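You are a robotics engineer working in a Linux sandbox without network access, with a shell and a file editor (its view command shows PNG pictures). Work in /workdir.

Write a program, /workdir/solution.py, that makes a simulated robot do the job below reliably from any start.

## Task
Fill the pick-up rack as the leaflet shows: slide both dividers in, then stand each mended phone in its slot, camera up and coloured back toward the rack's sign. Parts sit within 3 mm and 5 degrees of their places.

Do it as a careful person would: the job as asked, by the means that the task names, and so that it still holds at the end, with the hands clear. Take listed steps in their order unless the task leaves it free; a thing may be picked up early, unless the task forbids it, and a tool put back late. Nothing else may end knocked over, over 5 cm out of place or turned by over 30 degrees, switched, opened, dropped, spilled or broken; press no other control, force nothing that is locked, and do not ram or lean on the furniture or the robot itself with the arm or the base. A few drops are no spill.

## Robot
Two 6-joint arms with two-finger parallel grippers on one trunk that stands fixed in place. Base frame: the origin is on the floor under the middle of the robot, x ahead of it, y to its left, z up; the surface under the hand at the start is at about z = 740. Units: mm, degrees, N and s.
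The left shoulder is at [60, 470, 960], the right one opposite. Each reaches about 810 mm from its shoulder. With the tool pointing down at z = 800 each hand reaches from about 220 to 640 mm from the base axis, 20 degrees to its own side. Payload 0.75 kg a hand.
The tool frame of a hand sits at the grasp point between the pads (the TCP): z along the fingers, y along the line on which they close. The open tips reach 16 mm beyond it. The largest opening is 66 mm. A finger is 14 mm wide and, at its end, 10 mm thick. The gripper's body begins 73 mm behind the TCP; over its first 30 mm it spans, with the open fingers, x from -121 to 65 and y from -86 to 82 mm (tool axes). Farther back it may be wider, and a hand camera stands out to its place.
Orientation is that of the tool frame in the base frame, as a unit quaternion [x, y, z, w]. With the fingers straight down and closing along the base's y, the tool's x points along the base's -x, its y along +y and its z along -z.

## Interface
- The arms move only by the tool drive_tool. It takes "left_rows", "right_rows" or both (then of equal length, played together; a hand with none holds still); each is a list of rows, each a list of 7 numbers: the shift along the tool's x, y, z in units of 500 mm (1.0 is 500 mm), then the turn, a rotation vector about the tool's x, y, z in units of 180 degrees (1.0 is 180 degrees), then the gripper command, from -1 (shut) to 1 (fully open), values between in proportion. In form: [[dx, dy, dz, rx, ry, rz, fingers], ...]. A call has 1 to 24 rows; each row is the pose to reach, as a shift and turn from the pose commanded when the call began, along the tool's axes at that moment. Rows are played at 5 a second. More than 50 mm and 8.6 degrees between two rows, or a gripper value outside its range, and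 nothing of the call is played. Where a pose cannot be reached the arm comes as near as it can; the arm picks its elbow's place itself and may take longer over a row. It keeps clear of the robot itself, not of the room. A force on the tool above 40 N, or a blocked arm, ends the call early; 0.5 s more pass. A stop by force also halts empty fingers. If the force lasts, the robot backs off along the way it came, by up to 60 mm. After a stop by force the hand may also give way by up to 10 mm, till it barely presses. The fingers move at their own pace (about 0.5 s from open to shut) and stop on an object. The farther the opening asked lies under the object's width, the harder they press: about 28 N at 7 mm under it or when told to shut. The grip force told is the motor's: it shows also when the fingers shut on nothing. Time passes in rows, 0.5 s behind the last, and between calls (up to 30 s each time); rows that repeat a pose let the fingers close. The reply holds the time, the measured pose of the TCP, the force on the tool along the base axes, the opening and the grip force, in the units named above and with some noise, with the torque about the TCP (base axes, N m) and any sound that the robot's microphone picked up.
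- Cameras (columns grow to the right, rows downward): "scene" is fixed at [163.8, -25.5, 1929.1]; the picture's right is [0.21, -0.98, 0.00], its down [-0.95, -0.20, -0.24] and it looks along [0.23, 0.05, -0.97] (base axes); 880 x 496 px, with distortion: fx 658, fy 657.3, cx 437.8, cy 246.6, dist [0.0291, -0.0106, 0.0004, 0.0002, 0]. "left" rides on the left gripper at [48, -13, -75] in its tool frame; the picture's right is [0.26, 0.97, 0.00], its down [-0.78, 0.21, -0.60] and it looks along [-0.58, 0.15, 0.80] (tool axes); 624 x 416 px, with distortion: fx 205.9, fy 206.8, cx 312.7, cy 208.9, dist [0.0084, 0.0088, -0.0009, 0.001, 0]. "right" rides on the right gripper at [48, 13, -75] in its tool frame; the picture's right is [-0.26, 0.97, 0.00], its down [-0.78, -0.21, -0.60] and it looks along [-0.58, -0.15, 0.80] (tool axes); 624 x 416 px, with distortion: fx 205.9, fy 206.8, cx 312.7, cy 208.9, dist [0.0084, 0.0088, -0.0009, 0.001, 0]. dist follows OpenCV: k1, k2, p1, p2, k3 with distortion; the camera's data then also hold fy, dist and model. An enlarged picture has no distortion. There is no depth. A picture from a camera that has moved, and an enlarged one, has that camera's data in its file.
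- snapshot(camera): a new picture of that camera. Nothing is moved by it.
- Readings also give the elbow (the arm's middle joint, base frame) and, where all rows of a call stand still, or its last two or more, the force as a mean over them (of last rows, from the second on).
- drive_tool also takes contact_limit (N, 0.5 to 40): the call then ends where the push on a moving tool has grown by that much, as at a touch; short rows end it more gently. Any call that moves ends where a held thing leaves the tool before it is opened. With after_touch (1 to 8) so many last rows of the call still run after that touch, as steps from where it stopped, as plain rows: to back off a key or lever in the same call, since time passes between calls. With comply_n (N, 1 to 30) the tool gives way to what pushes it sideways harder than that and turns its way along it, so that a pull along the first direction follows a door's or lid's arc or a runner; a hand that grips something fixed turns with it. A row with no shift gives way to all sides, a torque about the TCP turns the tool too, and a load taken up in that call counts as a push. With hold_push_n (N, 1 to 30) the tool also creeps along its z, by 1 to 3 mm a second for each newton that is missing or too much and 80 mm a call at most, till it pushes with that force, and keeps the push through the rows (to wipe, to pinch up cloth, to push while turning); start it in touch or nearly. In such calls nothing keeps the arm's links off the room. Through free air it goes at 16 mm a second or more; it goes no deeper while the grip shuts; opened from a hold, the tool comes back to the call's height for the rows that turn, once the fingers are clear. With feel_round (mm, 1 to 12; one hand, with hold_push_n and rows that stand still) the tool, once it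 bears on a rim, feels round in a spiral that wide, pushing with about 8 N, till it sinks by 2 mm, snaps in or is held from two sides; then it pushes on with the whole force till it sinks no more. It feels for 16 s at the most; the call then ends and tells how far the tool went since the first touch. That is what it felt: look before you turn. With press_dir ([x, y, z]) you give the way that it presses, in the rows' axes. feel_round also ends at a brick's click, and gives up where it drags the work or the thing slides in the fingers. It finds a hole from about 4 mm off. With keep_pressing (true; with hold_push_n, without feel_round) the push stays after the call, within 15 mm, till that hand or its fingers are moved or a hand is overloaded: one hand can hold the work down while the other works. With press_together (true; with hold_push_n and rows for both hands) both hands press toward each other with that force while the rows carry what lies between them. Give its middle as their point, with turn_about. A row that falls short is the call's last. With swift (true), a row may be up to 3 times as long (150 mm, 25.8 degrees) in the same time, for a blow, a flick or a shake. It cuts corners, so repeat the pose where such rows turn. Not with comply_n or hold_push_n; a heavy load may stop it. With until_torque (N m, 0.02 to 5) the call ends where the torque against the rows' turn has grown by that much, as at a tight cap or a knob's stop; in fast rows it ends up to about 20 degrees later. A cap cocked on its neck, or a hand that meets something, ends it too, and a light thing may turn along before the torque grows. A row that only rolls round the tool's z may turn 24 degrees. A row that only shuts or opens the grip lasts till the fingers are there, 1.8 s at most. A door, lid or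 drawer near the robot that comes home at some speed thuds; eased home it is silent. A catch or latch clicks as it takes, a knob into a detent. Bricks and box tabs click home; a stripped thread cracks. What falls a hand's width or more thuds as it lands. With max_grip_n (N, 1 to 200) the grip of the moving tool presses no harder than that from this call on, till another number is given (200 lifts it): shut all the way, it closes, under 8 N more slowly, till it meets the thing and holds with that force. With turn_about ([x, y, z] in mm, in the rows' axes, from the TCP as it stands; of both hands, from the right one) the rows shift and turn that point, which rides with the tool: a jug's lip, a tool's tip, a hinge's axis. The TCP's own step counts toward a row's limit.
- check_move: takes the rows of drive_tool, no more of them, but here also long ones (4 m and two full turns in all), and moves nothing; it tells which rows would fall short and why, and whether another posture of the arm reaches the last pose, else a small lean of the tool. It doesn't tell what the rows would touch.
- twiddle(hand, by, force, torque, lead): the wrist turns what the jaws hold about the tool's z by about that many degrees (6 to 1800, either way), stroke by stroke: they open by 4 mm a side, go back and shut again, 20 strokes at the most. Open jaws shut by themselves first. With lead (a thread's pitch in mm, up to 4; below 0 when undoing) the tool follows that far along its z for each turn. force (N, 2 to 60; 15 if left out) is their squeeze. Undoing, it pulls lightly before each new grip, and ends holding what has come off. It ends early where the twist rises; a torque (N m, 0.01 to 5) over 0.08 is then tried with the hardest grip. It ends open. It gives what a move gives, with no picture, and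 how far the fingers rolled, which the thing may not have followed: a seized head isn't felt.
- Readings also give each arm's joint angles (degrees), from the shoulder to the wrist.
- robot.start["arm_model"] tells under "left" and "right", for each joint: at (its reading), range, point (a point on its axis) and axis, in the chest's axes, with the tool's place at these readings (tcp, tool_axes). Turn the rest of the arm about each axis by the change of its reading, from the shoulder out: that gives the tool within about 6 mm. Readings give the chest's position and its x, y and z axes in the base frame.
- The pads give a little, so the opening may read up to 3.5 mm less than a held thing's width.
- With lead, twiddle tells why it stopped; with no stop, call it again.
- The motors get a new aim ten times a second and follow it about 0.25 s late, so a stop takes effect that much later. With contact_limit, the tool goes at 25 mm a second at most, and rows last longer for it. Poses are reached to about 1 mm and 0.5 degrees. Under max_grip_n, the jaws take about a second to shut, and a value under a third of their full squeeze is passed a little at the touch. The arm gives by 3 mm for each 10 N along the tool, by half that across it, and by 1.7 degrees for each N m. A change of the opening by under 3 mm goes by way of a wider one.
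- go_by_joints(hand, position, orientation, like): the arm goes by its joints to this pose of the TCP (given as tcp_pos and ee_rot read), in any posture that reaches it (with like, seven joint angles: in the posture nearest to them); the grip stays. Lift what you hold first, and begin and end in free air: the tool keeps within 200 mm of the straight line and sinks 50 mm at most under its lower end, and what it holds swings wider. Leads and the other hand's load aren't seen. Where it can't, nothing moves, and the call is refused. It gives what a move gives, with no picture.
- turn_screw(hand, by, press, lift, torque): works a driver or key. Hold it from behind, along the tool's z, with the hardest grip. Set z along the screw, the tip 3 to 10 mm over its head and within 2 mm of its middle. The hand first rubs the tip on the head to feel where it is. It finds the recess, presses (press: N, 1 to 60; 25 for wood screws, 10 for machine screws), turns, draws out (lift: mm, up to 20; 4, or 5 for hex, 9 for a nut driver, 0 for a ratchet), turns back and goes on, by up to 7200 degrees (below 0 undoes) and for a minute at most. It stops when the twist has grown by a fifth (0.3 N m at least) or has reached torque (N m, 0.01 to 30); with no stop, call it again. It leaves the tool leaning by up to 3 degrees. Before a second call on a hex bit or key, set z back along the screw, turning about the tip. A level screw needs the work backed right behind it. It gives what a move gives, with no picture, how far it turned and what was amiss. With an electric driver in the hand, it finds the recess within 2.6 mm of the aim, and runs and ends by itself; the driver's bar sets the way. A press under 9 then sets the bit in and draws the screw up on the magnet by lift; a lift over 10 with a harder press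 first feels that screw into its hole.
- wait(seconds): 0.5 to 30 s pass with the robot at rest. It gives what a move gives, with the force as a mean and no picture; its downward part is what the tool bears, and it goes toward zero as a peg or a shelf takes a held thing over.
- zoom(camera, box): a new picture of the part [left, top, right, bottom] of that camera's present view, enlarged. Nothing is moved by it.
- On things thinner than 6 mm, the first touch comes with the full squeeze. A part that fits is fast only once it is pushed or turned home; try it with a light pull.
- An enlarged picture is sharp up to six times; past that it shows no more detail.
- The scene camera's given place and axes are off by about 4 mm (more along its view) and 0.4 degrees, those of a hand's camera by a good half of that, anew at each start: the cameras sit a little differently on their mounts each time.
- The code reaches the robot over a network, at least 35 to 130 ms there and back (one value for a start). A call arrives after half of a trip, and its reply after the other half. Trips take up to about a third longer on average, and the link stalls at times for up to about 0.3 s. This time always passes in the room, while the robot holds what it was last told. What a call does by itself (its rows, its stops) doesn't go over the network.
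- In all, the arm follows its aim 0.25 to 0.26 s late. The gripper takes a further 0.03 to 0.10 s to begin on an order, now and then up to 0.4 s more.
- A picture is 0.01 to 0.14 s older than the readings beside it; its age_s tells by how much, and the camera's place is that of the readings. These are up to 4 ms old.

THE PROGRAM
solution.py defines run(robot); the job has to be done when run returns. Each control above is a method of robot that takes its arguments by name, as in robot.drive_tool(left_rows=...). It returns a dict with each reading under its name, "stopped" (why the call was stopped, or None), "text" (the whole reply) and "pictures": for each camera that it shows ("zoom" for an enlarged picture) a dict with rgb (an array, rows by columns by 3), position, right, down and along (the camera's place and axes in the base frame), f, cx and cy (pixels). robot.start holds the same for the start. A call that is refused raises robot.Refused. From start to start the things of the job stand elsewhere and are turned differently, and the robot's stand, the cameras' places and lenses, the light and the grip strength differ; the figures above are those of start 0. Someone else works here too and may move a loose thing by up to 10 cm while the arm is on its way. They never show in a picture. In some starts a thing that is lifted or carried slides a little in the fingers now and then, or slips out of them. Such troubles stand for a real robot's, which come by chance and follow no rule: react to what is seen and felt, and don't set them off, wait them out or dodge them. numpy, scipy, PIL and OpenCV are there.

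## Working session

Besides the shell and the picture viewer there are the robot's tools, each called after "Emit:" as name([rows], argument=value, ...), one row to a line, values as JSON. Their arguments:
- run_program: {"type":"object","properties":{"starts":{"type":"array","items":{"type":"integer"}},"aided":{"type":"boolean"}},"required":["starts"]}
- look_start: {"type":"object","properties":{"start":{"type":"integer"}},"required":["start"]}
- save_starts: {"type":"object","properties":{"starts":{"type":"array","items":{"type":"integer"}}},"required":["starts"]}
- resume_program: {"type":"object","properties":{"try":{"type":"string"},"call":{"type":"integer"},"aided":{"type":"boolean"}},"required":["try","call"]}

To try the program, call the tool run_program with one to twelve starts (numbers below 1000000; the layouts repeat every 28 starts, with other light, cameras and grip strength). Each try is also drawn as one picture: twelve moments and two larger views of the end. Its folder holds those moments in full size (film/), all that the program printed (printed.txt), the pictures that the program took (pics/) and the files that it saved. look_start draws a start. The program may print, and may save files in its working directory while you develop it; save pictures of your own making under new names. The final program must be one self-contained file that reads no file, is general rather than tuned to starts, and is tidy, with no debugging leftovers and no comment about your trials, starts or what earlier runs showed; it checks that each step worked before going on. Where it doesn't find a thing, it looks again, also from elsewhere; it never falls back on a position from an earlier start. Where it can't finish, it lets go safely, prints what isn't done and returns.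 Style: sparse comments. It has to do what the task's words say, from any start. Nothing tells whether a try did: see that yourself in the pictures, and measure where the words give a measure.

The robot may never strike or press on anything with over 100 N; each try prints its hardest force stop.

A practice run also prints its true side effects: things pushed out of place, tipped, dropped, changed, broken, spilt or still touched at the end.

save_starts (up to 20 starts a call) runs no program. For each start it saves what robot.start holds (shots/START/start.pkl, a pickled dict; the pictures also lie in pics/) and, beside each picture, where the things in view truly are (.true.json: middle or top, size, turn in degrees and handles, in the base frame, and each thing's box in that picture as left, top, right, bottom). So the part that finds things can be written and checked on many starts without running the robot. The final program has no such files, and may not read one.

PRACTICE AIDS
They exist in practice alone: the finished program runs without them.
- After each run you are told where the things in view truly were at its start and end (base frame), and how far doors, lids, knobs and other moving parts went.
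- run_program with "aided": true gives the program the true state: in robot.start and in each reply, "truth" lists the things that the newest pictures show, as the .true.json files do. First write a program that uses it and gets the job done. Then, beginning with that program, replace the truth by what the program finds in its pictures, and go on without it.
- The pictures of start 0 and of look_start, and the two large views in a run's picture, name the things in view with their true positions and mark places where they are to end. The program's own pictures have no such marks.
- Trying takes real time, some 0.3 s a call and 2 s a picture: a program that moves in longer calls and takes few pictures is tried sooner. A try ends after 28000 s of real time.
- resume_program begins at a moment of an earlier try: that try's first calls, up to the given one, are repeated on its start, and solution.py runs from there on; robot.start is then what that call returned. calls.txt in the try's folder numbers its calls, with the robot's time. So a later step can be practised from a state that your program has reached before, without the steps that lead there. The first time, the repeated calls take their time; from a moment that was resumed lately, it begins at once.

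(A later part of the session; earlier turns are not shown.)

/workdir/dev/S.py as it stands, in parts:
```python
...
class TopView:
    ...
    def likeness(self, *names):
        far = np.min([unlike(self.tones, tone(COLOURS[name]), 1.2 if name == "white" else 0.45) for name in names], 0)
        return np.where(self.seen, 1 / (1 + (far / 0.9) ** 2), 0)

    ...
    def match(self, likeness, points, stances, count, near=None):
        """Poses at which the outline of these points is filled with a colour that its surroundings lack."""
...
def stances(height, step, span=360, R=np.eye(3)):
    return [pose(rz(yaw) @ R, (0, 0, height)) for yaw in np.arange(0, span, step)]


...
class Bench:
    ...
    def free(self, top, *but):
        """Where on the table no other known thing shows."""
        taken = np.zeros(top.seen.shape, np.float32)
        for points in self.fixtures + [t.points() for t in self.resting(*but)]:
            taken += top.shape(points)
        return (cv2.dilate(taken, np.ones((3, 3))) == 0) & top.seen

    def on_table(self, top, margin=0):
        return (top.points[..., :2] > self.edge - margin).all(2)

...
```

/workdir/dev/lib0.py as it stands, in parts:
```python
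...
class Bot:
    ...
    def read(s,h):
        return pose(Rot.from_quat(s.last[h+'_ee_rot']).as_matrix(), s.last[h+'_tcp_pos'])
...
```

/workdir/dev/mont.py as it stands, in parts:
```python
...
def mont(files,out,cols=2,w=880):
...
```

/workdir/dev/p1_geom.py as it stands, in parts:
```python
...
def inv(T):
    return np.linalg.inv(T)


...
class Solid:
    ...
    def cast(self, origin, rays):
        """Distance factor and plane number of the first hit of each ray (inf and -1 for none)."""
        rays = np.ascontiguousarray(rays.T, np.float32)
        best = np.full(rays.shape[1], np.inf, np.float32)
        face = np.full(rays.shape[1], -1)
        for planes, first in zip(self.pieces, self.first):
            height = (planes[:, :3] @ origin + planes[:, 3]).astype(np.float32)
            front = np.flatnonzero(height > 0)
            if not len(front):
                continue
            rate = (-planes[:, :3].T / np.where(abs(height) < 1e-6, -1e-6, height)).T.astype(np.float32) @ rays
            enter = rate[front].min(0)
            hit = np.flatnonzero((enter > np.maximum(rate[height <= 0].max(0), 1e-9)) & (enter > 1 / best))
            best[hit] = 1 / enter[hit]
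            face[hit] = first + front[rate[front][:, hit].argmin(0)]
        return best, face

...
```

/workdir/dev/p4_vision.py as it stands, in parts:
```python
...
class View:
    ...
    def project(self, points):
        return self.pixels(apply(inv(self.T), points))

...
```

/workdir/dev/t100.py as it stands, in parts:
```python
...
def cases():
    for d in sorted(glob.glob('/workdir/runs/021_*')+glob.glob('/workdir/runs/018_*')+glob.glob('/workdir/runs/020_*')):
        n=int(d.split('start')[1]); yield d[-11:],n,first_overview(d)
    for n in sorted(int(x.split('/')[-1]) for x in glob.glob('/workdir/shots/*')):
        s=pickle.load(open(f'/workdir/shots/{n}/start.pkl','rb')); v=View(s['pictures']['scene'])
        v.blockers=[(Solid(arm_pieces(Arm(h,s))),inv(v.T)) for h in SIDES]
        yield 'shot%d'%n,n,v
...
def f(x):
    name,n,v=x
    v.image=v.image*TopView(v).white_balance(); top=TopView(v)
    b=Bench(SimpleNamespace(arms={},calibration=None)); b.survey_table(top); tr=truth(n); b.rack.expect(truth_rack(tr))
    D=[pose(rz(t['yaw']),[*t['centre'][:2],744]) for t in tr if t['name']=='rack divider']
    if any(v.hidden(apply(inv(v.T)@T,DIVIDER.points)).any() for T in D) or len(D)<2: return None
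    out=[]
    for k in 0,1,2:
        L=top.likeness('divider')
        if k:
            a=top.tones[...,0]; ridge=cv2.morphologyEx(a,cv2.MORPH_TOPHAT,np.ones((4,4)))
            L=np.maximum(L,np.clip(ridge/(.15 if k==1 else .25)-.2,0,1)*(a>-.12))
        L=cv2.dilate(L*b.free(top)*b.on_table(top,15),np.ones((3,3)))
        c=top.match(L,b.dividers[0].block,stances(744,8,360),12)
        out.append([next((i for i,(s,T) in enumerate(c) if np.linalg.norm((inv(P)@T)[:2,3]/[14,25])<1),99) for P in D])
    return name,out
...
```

```bash
cd /workdir/dev; python3 - <<'E'
s=open('t100.py').read()
a=s.index('    for k in 0,1,2:'); 
s=s[:a]+'''    L=cv2.dilate(top.likeness('divider')*b.free(top)*b.on_table(top,15),np.ones((3,3)))
    c=top.match(L,b.dividers[0].block,stances(744,8,360),10)
    r=[next((i for i,(s,T) in enumerate(c) if np.linalg.norm((inv(P)@T)[:2,3]/[14,25])<1),99) for P in D]
    if max(r)>3:
        print(name,r,'edge',b.edge,'D',D[0][:2,3],[(round(s,2),*T[:2,3].astype(int).tolist()) for s,T in c],flush=True)
        if max(r)>50:
            u=v.project(D[0][:3,3]+[0,0,40]); cv2.imwrite('/tmp/d_%s.png'%name.strip('/'),cv2.resize(cv2.getRectSubPix(v.image[:,:,::-1].clip(0,255).astype(np.uint8),(180,130),tuple(u)),None,fx=3,fy=3,interpolation=cv2.INTER_CUBIC))
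with Pool(2) as p: p.map(f,list(cases()))
mont(sorted(glob.glob('/tmp/d_*.png')),'/workdir/pics/m.png',4,450)
'''
open('t101.py','w').write(s)
E
OMP_NUM_THREADS=1 python3 t101.py | sed 's/np.float32//g; s/np.float64//g' | cut -c1-330
```

```text
021_start38 [99, 99] edge [ 240. -500.] D [ 346. -165.] [((0.49), 332, -185), ((0.39), 402, 347), ((0.27), 282, -207), ((0.25), 320, -220), ((0.25), 315, -32), ((0.2), 380, 547), ((0.16), 370, 335), ((0.13), 210, -97), ((0.13), 210, -177), ((0.12), 227, 97)]
021_start40 [99, 99] edge [ 240.  -492.5] D [379. -95.] [((0.65), 372, -112), ((0.54), 372, -152), ((0.32), 337, -47), ((0.32), 375, -5), ((0.31), 420, 370), ((0.25), 415, -45), ((0.25), 560, -487), ((0.24), 480, -487), ((0.23), 267, -490), ((0.22), 220, 372)]
021_start41 [6, 1] edge [ 247.5 -477.5] D [ 336. -131.] [((0.45), 587, -485), ((0.44), 327, -177), ((0.41), 512, -485), ((0.38), 372, 0), ((0.36), 232, 585), ((0.36), 437, -485), ((0.34), 335, -137), ((0.34), 362, -485), ((0.32), 287, -485), ((0.31), 232, 500)]
021_start28 [5, 1] edge [ 250. -370.] D [350. -47.] [((0.36), 557, -377), ((0.34), 372, -80), ((0.34), 480, -377), ((0.28), 432, 472), ((0.27), 405, -377), ((0.27), 360, -40), ((0.26), 292, 57), ((0.25), 330, -377), ((0.23), 390, 65), ((0.23), 235, -155)]
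shot38 [99, 99] edge [ 240.  -502.5] D [ 346. -165.] [((0.5), 332, -185), ((0.33), 387, -85), ((0.26), 282, -207), ((0.24), 320, -220), ((0.24), 325, -22), ((0.18), 277, -55), ((0.13), 357, -262), ((0.13), 217, -122), ((0.1), 210, -202), ((0.1), 210, -460)]
shot39 [99, 2] edge [ 292.5 -537.5] D [ 386. -198.] [((0.33), 610, -547), ((0.31), 535, -547), ((0.29), 395, -250), ((0.28), 330, -77), ((0.27), 480, 302), ((0.26), 377, -85), ((0.24), 275, -270), ((0.22), 367, -27), ((0.22), 275, 545), ((0.22), 457, -550)]
shot41 [5, 0] edge [ 247.5 -482.5] D [ 336. -131.] [((0.39), 325, -177), ((0.38), 590, -490), ((0.37), 357, -2), ((0.34), 365, -57), ((0.32), 512, -490), ((0.31), 335, -137), ((0.29), 432, 365), ((0.28), 420, -22), ((0.27), 230, -155), ((0.26), 312, -42)]
shot58 [1, 8] edge [ 242.5 -560. ] D [ 338. -192.] [((0.48), 287, -237), ((0.42), 332, -195), ((0.36), 390, 262), ((0.27), 262, -240), ((0.23), 367, -227), ((0.22), 365, 245), ((0.2), 387, 447), ((0.17), 257, -272), ((0.17), 340, -227), ((0.15), 212, 122)]
shot32 [99, 99] edge [ 247.5 -505. ] D [ 408. -107.] [((0.42), 400, -122), ((0.37), 295, -235), ((0.3), 387, -90), ((0.27), 782, 632), ((0.24), 370, 630), ((0.19), 270, -212), ((0.17), 772, 550), ((0.16), 362, -60), ((0.15), 747, 637), ((0.12), 222, 552)]
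shot59 [4, 0] edge [ 237.5 -375. ] D [332. -85.] [((0.56), 302, -125), ((0.33), 417, 497), ((0.32), 392, 87), ((0.32), 222, 590), ((0.27), 322, -92), ((0.27), 222, 515), ((0.24), 222, 435), ((0.23), 410, 470), ((0.23), 222, 32), ((0.21), 257, -367)]
shot64 [5, 3] edge [ 240. -425.] D [370. -54.] [((0.37), 597, -430), ((0.33), 410, 22), ((0.33), 522, -430), ((0.32), 370, -95), ((0.28), 422, 417), ((0.27), 360, -55), ((0.27), 447, -430), ((0.25), 225, -112), ((0.23), 225, -40), ((0.22), 225, -195)]
shot67 [8, 5] edge [ 285. -520.] D [ 386. -198.] [((0.43), 365, -15), ((0.36), 380, -72), ((0.34), 570, -532), ((0.3), 495, -532), ((0.3), 422, -32), ((0.28), 387, -237), ((0.25), 322, -42), ((0.24), 482, 337), ((0.23), 377, -197), ((0.2), 267, -325)]
shot95 [7, 5] edge [ 290.  -517.5] D [ 386. -198.] [((0.5), 372, -70), ((0.46), 360, -12), ((0.41), 570, -530), ((0.36), 462, -530), ((0.31), 487, 335), ((0.3), 392, -230), ((0.29), 430, -30), ((0.28), 387, -190), ((0.25), 327, -40), ((0.18), 302, -50)]
shot88 [4, 1] edge [ 247.5 -522.5] D [ 408. -107.] [((0.31), 422, 332), ((0.31), 395, -142), ((0.31), 762, 630), ((0.25), 327, -312), ((0.25), 415, -105), ((0.24), 295, -305), ((0.23), 582, -522), ((0.23), 435, 375), ((0.22), 737, 595), ((0.21), 572, 632)]
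shot90 [99, 99] edge [ 247.5 -555. ] D [ 380. -166.] [((0.45), 372, -47), ((0.43), 367, -107), ((0.33), 385, -190), ((0.31), 447, 292), ((0.3), 420, -77), ((0.26), 317, -75), ((0.24), 382, -150), ((0.21), 230, -180), ((0.2), 387, -82), ((0.2), 230, 217)]
shot93 [4, 3] edge [ 245.  -567.5] D [ 352. -160.] [((0.43), 347, -45), ((0.42), 345, -102), ((0.35), 560, -580), ((0.35), 365, -192), ((0.33), 357, -152), ((0.3), 402, -70), ((0.24), 307, -67), ((0.18), 222, 282), ((0.17), 227, -302), ((0.17), 272, -40)]
shot121 [6, 5] edge [ 235. -565.] D [ 352. -160.] [((0.44), 345, -105), ((0.42), 477, -577), ((0.38), 567, -577), ((0.38), 337, -47), ((0.3), 400, -72), ((0.27), 352, -190), ((0.27), 350, -150), ((0.23), 215, -315), ((0.22), 217, -182), ((0.22), 295, -70)]
shot140 [99, 2] edge [ 250.  -397.5] D [350. -47.] [((0.42), 312, -77), ((0.38), 395, -15), ((0.37), 360, -87), ((0.27), 307, 40), ((0.21), 390, -115), ((0.18), 225, 115), ((0.16), 222, -25), ((0.14), 222, -105), ((0.13), 222, -245), ((0.12), 287, -87)]
shot123 [8, 0] edge [ 297.5 -522.5] D [ 386. -198.] [((0.45), 397, -240), ((0.37), 385, -15), ((0.35), 282, -195), ((0.35), 577, -532), ((0.31), 282, -97), ((0.3), 440, -60), ((0.3), 282, -277), ((0.29), 282, 585), ((0.29), 392, -200), ((0.28), 382, -72)]
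shot170 [99, 99] edge [ 247.5 -527.5] D [ 338. -192.] [((0.55), 332, -247), ((0.54), 335, -207), ((0.3), 235, -175), ((0.3), 430, 350), ((0.29), 232, 330), ((0.27), 430, 325), ((0.25), 625, -525), ((0.24), 232, -475), ((0.23), 232, -272), ((0.21), 232, -385)]
shot146 [4, 8] edge [ 242.5 -580. ] D [ 380. -166.] [((0.52), 375, -130), ((0.42), 372, -70), ((0.31), 417, -100), ((0.25), 317, -97), ((0.24), 387, -172), ((0.23), 222, -275), ((0.21), 217, 285), ((0.21), 232, -47), ((0.21), 382, -212), ((0.21), 295, -135)]
shot174 [0, 99] edge [ 247.5 -557.5] D [ 380. -166.] [((0.56), 377, -165), ((0.46), 425, 305), ((0.34), 375, -62), ((0.24), 422, 327), ((0.22), 320, -107), ((0.22), 390, -220), ((0.22), 590, 582), ((0.18), 437, 280), ((0.18), 410, -27), ((0.17), 395, 265)]
shot177 [99, 99] edge [ 262.5 -587.5] D [ 352. -160.] [((0.54), 370, -175), ((0.46), 440, 295), ((0.33), 385, -62), ((0.3), 342, -95), ((0.27), 422, 270), ((0.24), 402, -227), ((0.21), 420, 315), ((0.2), 290, -575), ((0.19), 550, -575), ((0.19), 382, -575)]
```

View /workdir/pics/m.png

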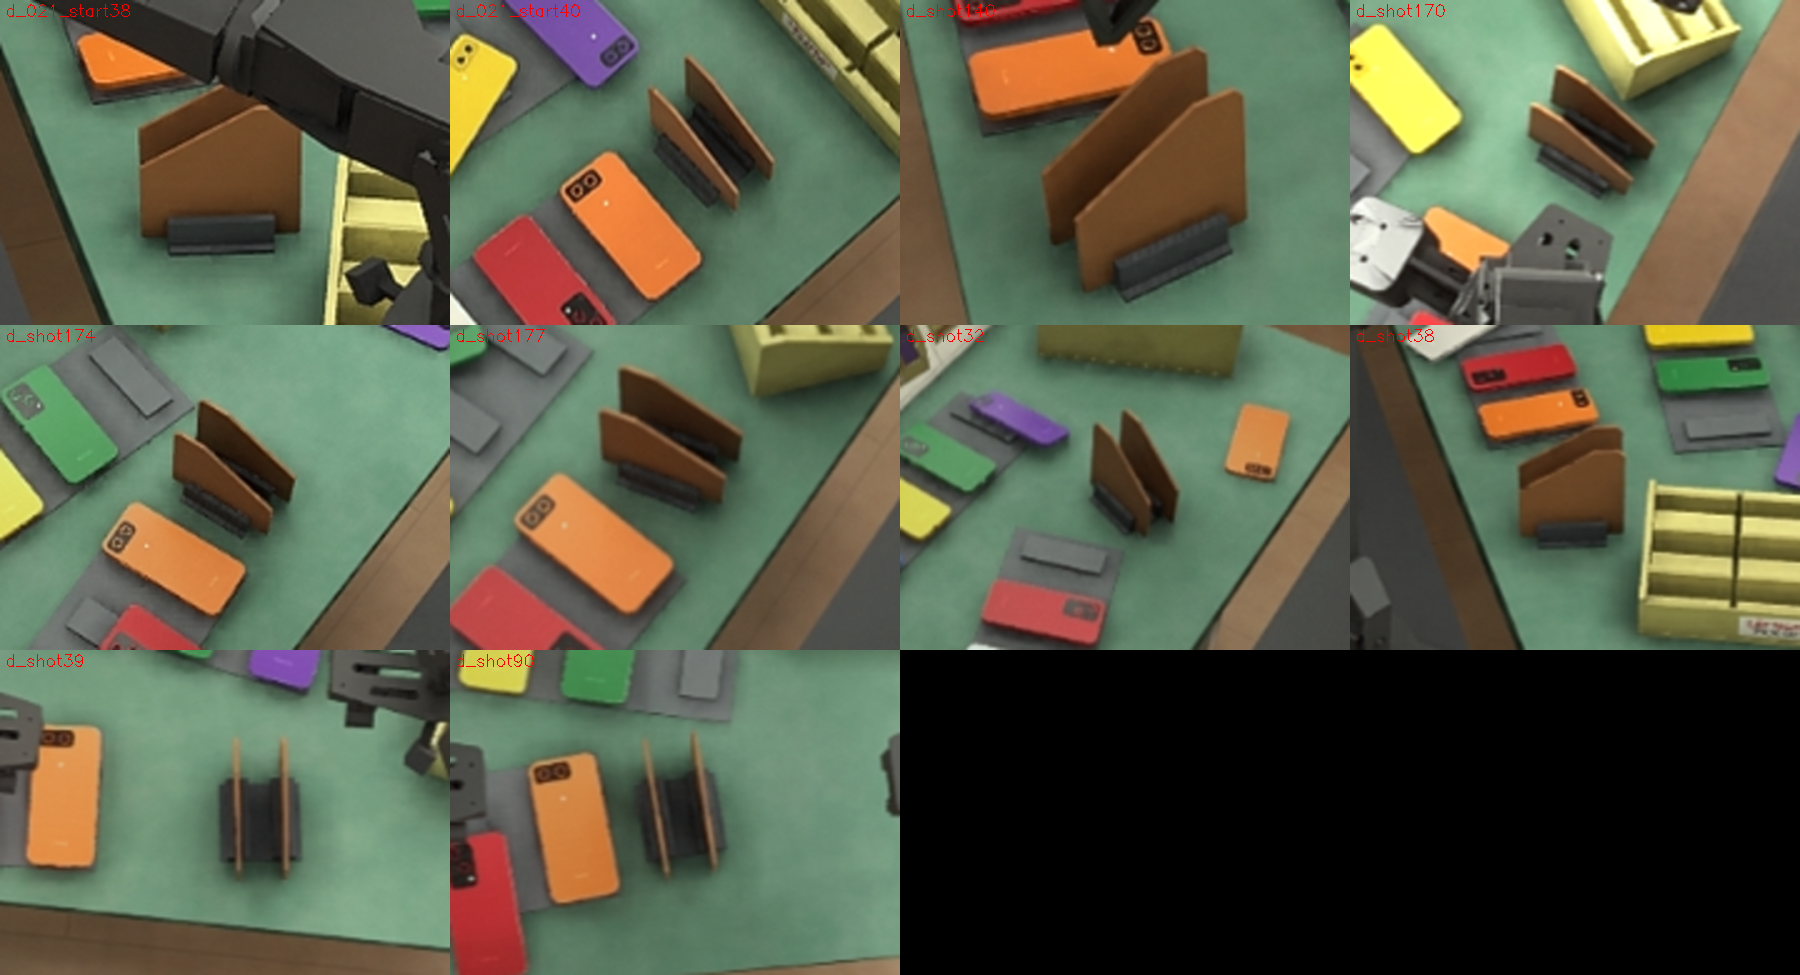

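```bash
cd /workdir/dev; wc -l p[0-9]_*.py; cat p8_bench.py
```

```text
   153 p1_geom.py
    57 p2_things.py
    76 p3_arm.py
   336 p4_vision.py
    95 p5_scene.py
   285 p6_control.py
   197 p7_plan.py
   291 p8_bench.py
   810 p9_job.py
  2300 total


# ---------------------------------------------------------------- what stands where

PRINTER = Solid([box(-53, 53, -58, 58, 0, 74)])
STAND = Solid([box(-7, 7, -37, 37, -4, 16)])
PLATFORM = box(-300, 215, -750, 750, 0, 850)
ROUGH, FAIR, FINE = np.array([[4, 4, 5, 7, 7, 4], [2, 2, 5, 6, 6, 1.5], [1, 1, 1, 1.5, 1.5, 0.7]], float)
AT_REST, FLAT = np.array([[1, 1, 0.3, 0.05, 0.05, 0.4], [2, 2, 2, 0.4, 0.4, 1.5]])
MAT, CLUTTER = TABLE + 11, TABLE + 21
NUDGED, STANDING, UPRIGHT = np.array([[8, 8, 1, 1, 1, 4], [4, 5, 3, 0.3, 2.5, 2], [4, 4, 5, 0.7, 1.4, 2.4]])
AROUND = np.vstack([lattice(box(*sides, 0, 0), 4) for sides in (
    (-37, 37, -70, -70), (-37, 37, 70, 70), (-37, -37, -70, 70), (37, 37, -70, 70))])


def laid_flat(T):
    return pose(rot(np.degrees(np.cross(T[:3, 2], [0, 0, np.sign(T[2, 2])]))) @ T[:3, :3], T[:3, 3])


class Thing:
    def __init__(self, name, solid, colour, place=None):
        self.name, self.solid, self.colour, self.place = name, solid, colour, place
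        self.pose = self.doubt = self.home = self.seat = None
        self.misses, self.blanks, self.end, self.checked, self.sought = [], [], 0.0, False, False
        self.block = box(*np.c_[solid.points.min(0), solid.points.max(0)].ravel())
        self.hull_points = lattice(self.block, 20)
        if solid is not PHONE:
            self.block = solid.points[ConvexHull(solid.points).vertices]

    def expect(self, T, doubt=FINE):
        self.pose, self.doubt = T, doubt

    def points(self):
        return apply(self.pose, self.block)

    def weigh_ends(self, evidence):
        """Adds to the evidence that a phone's lenses lie at its +y end, and turns its frame if they do not."""
        turn = pose(rz(180 * (self.end + evidence < 0)))
        self.pose, self.end = self.pose @ turn, abs(self.end + evidence)
        return turn

    def error(self):
        """How far it stands from its place, in mm and degrees."""
        middle = shift(*self.block.mean(0))
        return apart(self.seat @ middle, self.place @ middle)

    def in_place(self, distance=3.0, angle=5.0):
        return self.checked and self.error()[0] < distance and self.error()[1] < angle


class Bench:
    def __init__(self, rig):
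        self.rig, self.calibration = rig, rig.calibration
        self.rack = Thing("rack", RACK, "rack")
        self.dividers = [Thing(f"{which} divider", DIVIDER, "divider", shift(x, 0, GROOVE_FLOOR))
                         for which, x in (("left", -GROOVE_X), ("right", GROOVE_X))]
        self.rows = [[Thing(f"{colour} phone", PHONE, colour, pose(rx(90), (x, y, floor + 62.5)))
                      for colour, x in zip(colours, SLOT_X)]
                     for colours, y, floor in zip(LEAFLET, SLOT_Y, SLOT_FLOORS)]
        self.phones = sum(self.rows, [])
        self.things = [self.rack] + self.phones + self.dividers
        self.fixtures, self.edge, self.ground = [], AREA[0, :2], MAT

    def holder(self, thing):
        return next((arm for arm in self.rig.arms.values() if arm.load is thing), None)

    def loose(self, thing):
        return thing.seat is None and not self.holder(thing)

    def racked(self, thing):
        return thing is self.rack or thing.seat is not None

    def resting(self, *but):
        return [t for t in self.things if t.pose is not None and t not in but and not self.holder(t)]

    def riders(self, thing):
        return [t for t in self.things if thing is self.rack and t.seat is not None]

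    def extent(self, thing):
        return np.vstack([apply(t.pose, t.hull_points) for t in [thing] + self.riders(thing)])

    def world(self, arms=(), but=(), floor=TABLE + 40):
        """Everything in the way, these arms included. The floor covers small clutter."""
        pieces = [box(200, 1100, -900, 1200, 0, floor), PLATFORM] + self.fixtures
        for thing in self.resting(*but):
            if thing is self.rack and floor <= TABLE:
                pieces += [apply(thing.pose, piece) for piece in RACK.corners]
            elif thing.points()[:, 2].max() > floor:
                pieces.append(thing.points())
        for arm in arms:
            pieces += arm_pieces(arm)
            if arm.load and arm.load not in but:
                pieces.append(apply(arm.load_pose(), arm.load.block))
        return Solid(pieces)

    def zoom(self, camera, points, margin=12):
        """An enlarged picture in which the arms are known to hide things."""
        view = self.rig.zoom(camera, points, margin)
        for arm in self.rig.arms.values():
            if arm.side != camera:
                view.blockers.append((Solid(arm_pieces(arm)), inv(view.T)))
        return view

    def fit(self, thing, view, T, root):
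        M, own = inv(view.T) @ T, view.blockers
        u = view.project(apply(T, thing.block))
        view.blockers = list(own)
        for other in self.things:
            where = T @ other.seat if other in self.riders(thing) else other.pose
            if self.holder(other):
                where = self.holder(other).load_pose()
            if other is not thing and where is not None:
                v = view.project(apply(where, other.block))
                if (v.max(0) > u.min(0)).all() and (v.min(0) < u.max(0)).all():
                    view.blockers.append((other.solid, inv(view.T) @ where))
        if thing.solid is DIVIDER and self.loose(thing):
            view.blockers.append((STAND, M))
        fit = fit_rack(view, M, root) if thing is self.rack else \
            fit_outline(view, thing.solid, M, root, COLOURS[thing.colour])
        if thing.solid is DIVIDER or thing.solid is PHONE and aspect(fit.M) > -0.6:
            fit = fit._replace(quality=fit.quality / self.off_colour(thing, tone(view.colour_of(thing.solid, fit.M))))
        view.blockers = own
        return fit

    def off_colour(self, thing, seen):
        """1 for a fitting colour, else more. A loose phone must look more like itself than like any other."""
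        far = unlike(seen, tone(COLOURS[thing.colour]))
        if not self.loose(thing):
            return max(1, far / 4)
        nearest = min(unlike(seen, tone(COLOURS[phone.colour])) for phone in self.phones)
        return max(1, far / 2.2, 0.5 + 2.5 * (far - nearest) if thing.solid is PHONE else 0)

    def measure(self, thing, view):
        """Fits a thing at rest near where it is believed to be, and failing that a little way off or lying level."""
        T = levelled(thing.pose) if thing is self.rack else thing.pose
        doubts = (np.eye(4), thing.doubt), (inv(T) @ view.T, self.calibration.doubt(view))
        fit = self.fit(thing, view, T, spread(*doubts))
        nudge = np.eye(4), NUDGED
        if self.racked(thing):
            nudge = inv(T) @ self.rack.pose, NUDGED * [1, 1, 0, 0, 0, 1]
        guesses = [(T, spread(*doubts, nudge))]
        if thing.solid is PHONE and self.loose(thing):
            guesses.insert(0, (laid_flat(T), spread((np.eye(4), [3, 3, 4, 0.5, 0.5, 2]), doubts[1])))
        for guess in guesses:
            if fit.quality < (0.62 if thing is self.rack else 0.76):
                other = self.fit(thing, view, *guess)
                fit = other if other.quality > max(fit.quality + 0.07, 0.6) else fit
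        return fit

    def note(self, thing, view, fit):
        thing.pose = view.T @ fit.M
        if self.racked(thing):
            self.rack.expect(thing.pose if thing is self.rack else thing.pose @ inv(thing.seat), AT_REST)
            for each in self.riders(self.rack):
                each.pose = self.rack.pose @ each.seat
        elif thing.solid is DIVIDER:
            # In its stand a divider's foot is level.
            level = pose(rx(-np.degrees(np.arcsin(thing.pose[2, 1]))))
            thing.pose = thing.pose @ shift(z=80) @ level @ shift(z=-80)
            thing.doubt = STANDING * (1 if view.camera == "scene" else 0.5)
        elif view.camera != "scene":
            thing.doubt = FINE
        else:
            # From afar a phone's height and tilt hardly show. With bare table all round it, it lies flat.
            flat = (self.ground_under(apply(thing.pose, AROUND)) == TABLE).mean() > 0.95
            ray = thing.pose[:3, 3] - view.T[:3, 3]
            thing.pose[:3, 3] = view.T[:3, 3] + ray * ((TABLE + 4 if flat else LEVEL - 2) - view.T[2, 3]) / ray[2]
            if flat:
                thing.expect(laid_flat(thing.pose), FLAT)

    def from_above(self, thing):
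        view = self.zoom("scene", self.extent(thing), 10)
        fit = self.measure(thing, view)
        if fit.quality < 0.48:
            raise Trouble(f"the {thing.name} is not where it was")
        return view, fit

    def free(self, top, *but):
        """Where on the table no other known thing shows."""
        taken = np.zeros(top.seen.shape, np.float32)
        for points in self.fixtures + [t.points() for t in self.resting(*but)]:
            taken += top.shape(points)
        return (cv2.dilate(taken, np.ones((3, 3))) == 0) & top.seen

    def on_table(self, top, margin=0):
        return (top.points[..., :2] > self.edge - margin).all(2)

    def survey_ground(self, top):
        """How high things may stand on the table, judged by colour: not at all on green, and little on dark grey."""
        a, b, light = np.moveaxis(top.tones, -1, 0)
        bare = top.seen & (a < -0.1) & (abs(b) < 0.3) | ~self.on_table(top)
        other = top.seen & ~bare & ((np.hypot(a, b) > 0.13) | (light > 5.15))
        other = cv2.morphologyEx(np.uint8(other), cv2.MORPH_OPEN, np.ones((4, 4)))
        self.ground = np.where(bare, TABLE, np.where(other, CLUTTER, np.where(top.seen, MAT, self.ground)))

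    def ground_under(self, points, reach=0):
        ground = maximum_filter(self.ground, 2 * round(reach / CELL) + 1)
        cells = np.clip(np.rint((points[..., :2] - AREA[0, :2]) / CELL).astype(int), 0, np.array(ground.shape) - 1)
        return ground[cells[..., 0], cells[..., 1]]

    def survey_table(self, top):
        """Finds the table's edges and the leaflets that lean at its back."""
        green = top.likeness("table") > 0.4
        self.edge = top.points[np.argmax(green.sum(1) > 60), np.argmax(green.sum(0) > 25), :2]
        self.survey_ground(top)
        paper = (top.likeness("white") > 0.3) & self.on_table(top, -10) & self.free(top)
        count, labels = cv2.connectedComponents(paper.astype(np.uint8))
        for P in (top.points[labels == k, :2] for k in range(1, count)):
            if P[:, 0].max() > 760 and np.ptp(P[:, 1]) > 140:
                # Only the sheet's foot is on the table: the straight front edge of what shows.
                turns = [rz(angle)[:2, :2] for angle in range(-16, 17, 2)]
                R, foot = max(((R, Q[Q[:, 0] < Q[:, 0].min() + 15]) for R, Q in zip(turns, P @ turns)),
                              key=lambda option: len(option[1]))
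                (x, right), left = foot.min(0), foot[:, 1].max()
                sheet = [(x + back, y, TABLE + up) for back, up in ((0, 0), (110, 280), (250, 0))
                         for y in (right - 10, left + 10)]
                self.fixtures.append(np.array(sheet) @ block_diag(R.T, 1))

    def survey_printer(self, top):
        likeness = np.maximum(top.likeness("printer"), 0.5 * top.likeness("white")) * self.free(top)
        score, T = top.match(likeness * self.on_table(top), PRINTER.points, [shift(z=TABLE)], 1)[0]
        if score > 0.22:
            fit = fit_outline(top.view, PRINTER, inv(top.view.T) @ T, np.diag([9, 9, 0.1, 0.1, 0.1, 4]),
                              COLOURS["printer"])
            self.fixtures.append(apply(top.view.T @ fit.M, PRINTER.points * 1.04) if fit.quality > 0.5 else
                                 apply(T, PRINTER.points * 1.12))

    def find(self, thing, top, least=0.5, face_down=False):
        """Searches the table for a thing and checks the likely places in enlarged pictures."""
        riders, phone = self.riders(thing), thing.solid is PHONE
        height = {RACK: TABLE, PHONE: LEVEL, DIVIDER: TABLE + 4}[thing.solid]
        colours = ["screen"] if face_down else [t.colour for t in [thing] + riders]
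        points = np.vstack([thing.block] + [apply(t.seat, t.block) for t in riders])
        likeness = top.likeness(*colours) * self.free(top, thing, *riders)
        likeness *= self.on_table(top, 75 if thing is self.rack else 15)
        if thing.solid is DIVIDER:
            likeness = cv2.dilate(likeness, np.ones((3, 3)))
        best = least - 0.05 * bool(riders), None, None
        span = 360 if riders or thing.solid is DIVIDER else 180
        for score, T in top.match(likeness, points, stances(height, 8, span, ry(180 * face_down)), 4):
            if score < 0.05 or best[1] and best[0] > (0.58 if thing is self.rack else 0.72):
                break
            view = self.zoom(top.view.camera, apply(T, points), 10)
            close = TopView(view)
            T = close.match(close.likeness(*colours) * self.free(close, thing, *riders), points,
                            [pose(rz(a) @ T[:3, :3], (0, 0, height)) for a in range(-12, 13, 3)], 1, T[:2, 3])[0][1]
            for flip in (0,) if phone else (0, 180):
                fit = self.fit(thing, view, T @ pose(rz(flip)), np.diag(ROUGH if phone else UPRIGHT))
                merit = fit.quality * (plainness(view, fit.M) ** 0.5 if phone else 1)
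                if view.camera == "scene":
                    merit *= 0.7 ** sum(apart(blank, view.T @ fit.M)[0] < 20 for blank in thing.blanks)
                best = max(best, (merit, view, fit), key=lambda b: b[0])
        _, view, fit = best
        if view is None:
            return False
        thing.doubt, thing.end = FAIR, 0.0
        self.note(thing, view, fit)
        if phone:
            thing.weigh_ends(camera_end(view, fit.M))
        return True

    def overview(self, camera="scene"):
        return TopView(self.zoom(camera, lattice(AREA, 60), 0))

    def survey_rack(self):
        """Measures the rack from above, where it was or wherever it is now. Returns the picture, if it is seen."""
        for search in False, True:
            if self.find(self.rack, self.overview()) if search else self.rack.pose is not None:
                view = self.zoom("scene", self.extent(self.rack), 10)
                fit = self.measure(self.rack, view)
                if fit.quality > 0.55:
                    self.note(self.rack, view, fit)
                    return view
        return None

    def survey(self):
        """Finds the rack and all that lies loose, from the scene camera. What an arm hides is taken to stay put."""
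        if not self.fixtures:
            self.rig.gain = self.rig.gain * self.overview().white_balance()
        top = self.overview()
        loose = [t for t in self.phones + self.dividers if self.loose(t)]
        loose = [t for t in loose if t.pose is None or not top.view.hidden(apply(inv(top.view.T), t.points())).any()]
        for thing in loose:
            thing.expect(None)
        self.fixtures = []
        self.survey_rack()
        self.survey_table(top)
        for least, thing in product((0.7, 0.5), loose):
            if thing.pose is None:
                self.find(thing, top, least)
        self.survey_printer(top)
```

```bash
cd /workdir/dev; cat p5_scene.py p2_things.py
```

```text
# ---------------------------------------------------------------- searching the table

AREA = box(200, 830, -640, 640, TABLE, TABLE)
CELL, LEVEL = 2.5, TABLE + 15


class TopView:
    """A picture laid flat on the table; rows run along x and columns along y."""

    def __init__(self, view):
        self.view, self.corner = view, AREA[0, :2]
        cells = np.indices(((AREA[-1] - AREA[0])[:2] / CELL).astype(int)).transpose(1, 2, 0)
        self.points = np.dstack([self.corner + cells * CELL, np.full(cells.shape[:2], LEVEL)])
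        P = apply(inv(view.T), self.points)
        u = view.pixels(P)
        self.seen = view.inside(u, 0) & (P[..., 2] > 0) & ~view.hidden(P)
        self.image = view.sample(u, cv2.GaussianBlur(view.image, (0, 0), 0.6))
        self.tones = tone(self.image)

    def white_balance(self):
        """The gains that give the table its usual colour."""
        green = self.seen & (self.tones[..., 0] < -0.08) & (abs(self.tones[..., 1]) < 0.35)
        return (COLOURS["table"] / np.median(self.image[green], 0)).astype(np.float32)

    def likeness(self, *names):
        far = np.min([unlike(self.tones, tone(COLOURS[name]), 1.2 if name == "white" else 0.45) for name in names], 0)
        return np.where(self.seen, 1 / (1 + (far / 0.9) ** 2), 0)

    def cells(self, points):
        eye = self.view.T[:3, 3]
        flat = eye + (points - eye) * ((LEVEL - eye[2]) / (points[..., 2:] - eye[2]))
        return (flat[..., :2] - self.corner) / CELL

    def shape(self, points, size=None, origin=(0, 0)):
        hull = cv2.convexHull(np.rint((self.cells(points) - origin)[:, ::-1] * 16).astype(np.int32))
        mask = np.zeros(size or self.seen.shape, np.uint8)
        return cv2.fillConvexPoly(mask, hull, 255, cv2.LINE_AA, 4).astype(np.float32) / 255

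    def match(self, likeness, points, stances, count, near=None):
        """Poses at which the outline of these points is filled with a colour that its surroundings lack."""
        middle = np.array([480.0, -150.0]) if near is None else near
        centre, low = (middle - self.corner) / CELL, np.zeros(2, int)
        reach = int(abs(self.cells(apply(shift(*middle) @ np.array(stances), points)) - centre).max()) + 5
        if near is not None:
            low = np.maximum(centre - reach - 10, 0).astype(int)
            likeness = likeness[low[0]:low[0] + 2 * reach + 20, low[1]:low[1] + 2 * reach + 20]
        size = [next_fast_len(n + reach, True) for n in likeness.shape]
        spectrum = rfft2(np.float32(likeness), size)
        scores = []
        for stance in stances:
            inner = self.shape(apply(shift(*middle) @ stance, points), (2 * reach + 1,) * 2, centre - reach)
            ring = cv2.dilate(inner, cv2.getStructuringElement(cv2.MORPH_ELLIPSE, (7, 7))) - inner
            kernel = rfft2((inner / inner.sum() - ring / ring.sum())[::-1, ::-1], size)
            scores.append(irfft2(spectrum * kernel, size)[reach:, reach:][:likeness.shape[0], :likeness.shape[1]])
        best, which = np.max(scores, 0), np.argmax(scores, 0)
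        if near is not None:
            best[np.hypot(*(np.indices(best.shape).T + low - centre).T) > 8] = -1
        found = []
        for _ in range(count):
            at = np.unravel_index(best.argmax(), best.shape)
            found.append((best[at], shift(*(self.corner + (low + at) * CELL)) @ stances[which[at]]))
            outline = self.shape(apply(found[-1][1], points), best.shape, low)
            best[cv2.dilate(outline, np.ones((13, 13))) > 0] = -1
        return found


def stances(height, step, span=360, R=np.eye(3)):
    return [pose(rz(yaw) @ R, (0, 0, height)) for yaw in np.arange(0, span, step)]


def face_of(view, M):
    """The face that a phone shows, at two pixels to the mm, with its y down the rows."""
    y, x = np.mgrid[-60:60.1:0.5, -27:27.1:0.5]
    P = apply(M, np.dstack([x, y, np.full(x.shape, 3.9 * np.sign(aspect(M)))]))
    u = view.pixels(P)
    return view.sample(u), view.inside(u, 0) & ~view.hidden(P)


def camera_end(view, M):
    """Above zero where the lenses and the flash lie at the +y end."""
    face, seen = face_of(view, M)
    seen &= aspect(M) > 0.3
    grey = cv2.GaussianBlur(np.log(face.mean(2) + 25), (0, 0), 1.0)
    marks = np.clip(abs(grey - cv2.GaussianBlur(grey, (0, 0), 5)) - 0.02, 0, 0.25) * seen
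    return np.log((marks[-90:-8, 8:66].mean() + 0.001) / (marks[8:90, -66:-8].mean() + 0.001))


def plainness(view, M):
    """Near 1 on the smooth middle of a phone, near 0 on print."""
    face, seen = (part[80:160, 14:-14] for part in face_of(view, M))
    grey, seen = np.log(face.mean(2) + 25), minimum_filter(seen, 41)
    marks = abs(cv2.GaussianBlur(grey, (0, 0), 2) - cv2.GaussianBlur(grey, (0, 0), 8))
    return 1 / (1 + (marks[seen].mean() / 0.02) ** 2) if seen.any() else 0.6


# ---------------------------------------------------------------- the things

TABLE = 740.0
LEAFLET = (("white", "blue", "orange"), ("green", "pink", "black"), ("red", "yellow", "purple"))
COLOURS = {
    "white": (227, 222, 210), "blue": (66, 108, 198), "orange": (250, 148, 72),
    "green": (72, 150, 90), "pink": (220, 150, 175), "black": (56, 55, 54),
    "red": (202, 55, 61), "yellow": (246, 224, 76), "purple": (118, 74, 168),
    "divider": (128, 84, 52), "finger": (30, 30, 30), "rack": (190, 186, 118), "table": (95, 130, 104),
    "printer": (64, 71, 72), "screen": (35, 35, 37),
}
SLOT_X, SLOT_Y, GROOVE_X = (-83.4, 0.0, 83.4), (40.0, 0.0, -40.0), 41.7
STEPS, SLOT_FLOORS, GROOVE_FLOOR = (93.0, 82.2, 64.3, 46.3), (44.0, 26.0, 8.0), 8.0


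def levelled(T):
    """The pose on the table that is nearest to this pose of the rack."""
    return pose(rz(heading(T)), [*apply(T, [0, 0, 50])[:2], TABLE])


def rack_solid():
    """Origin on the table under its middle; y points from the sign to the back."""
    foot, wide = 3.5, 58.3
    end = [(-wide, foot), (-wide, 50.1), (40.1, 97), (wide, 97), (wide, foot)]
    pieces = [prism(end, -129, -122.7), prism(end, 122.7, 129), box(-128, 128, -57, 57, foot, 8),
              box(-128, 128, -wide + 0.01, -54.9, foot, STEPS[3] - 2.7),
              box(-128, 128, 54.9, wide - 0.01, foot, STEPS[0] - 2.7)]
    for a, b in (-122.7, -44), (-39.4, 39.4), (44, 122.7):
        for (c, d), top in zip(((46.1, wide), (6.1, 33.9), (-33.9, -6.1), (-wide, -46.1)), STEPS):
            pieces.append(np.vstack([box(a, b, c, d, foot, top - 2.7),
                                     box(a + 1.25, b - 1.25, c + 2.25, d - 2.25, top - 1, top)]))
    return Solid(pieces)


def phone_solid(wide=29.4, long=62.5, thick=3.5, radius=8.8):
    """Origin in its middle; y points to the camera end, z out of the coloured back."""
    arc = np.radians(np.linspace(0, 90, 5))
    return Solid([np.array([(sx * (wide + radius * (np.cos(a) - 1)), sy * (long + radius * (np.sin(a) - 1)), z)
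                            for a in arc for sx in (-1, 1) for sy in (-1, 1) for z in (-thick, thick)])])


def divider_solid(low=56.6, knee=24.0, long=52.5, high=104.0):
    """Origin in the middle of its foot; y points to the high end."""
    outline = [(-long, 0), (-long, low), (knee, high), (long - 6, high), (long, high - 6), (long, 0)]
    return Solid([prism(outline, -1.5, 1.5)])


def fingers_solid(opening, grow=0.0, tip=(-1.5, 8.45, 0, 2, 16.2), root=(-22.3, 20.9, 5.45, 27.9, -45)):
    levels = [tip[:4] + (tip[4] + grow,), root, root[:4] + (-70,)]
    return Solid([np.array([(x, side * (opening / 2 + y), z) for x0, x1, y0, y1, z in levels
                            for x in (x0 - grow, x1 + grow) for y in (y0 - grow, y1 + grow)]) for side in (-1, 1)])


RACK, PHONE, DIVIDER = rack_solid(), phone_solid(), divider_solid()
WALL, WALL_PLACE = Solid([box(-122, 122, -6.1, 6.1, -11, 0)]), shift(0, 52.2, STEPS[0])
```

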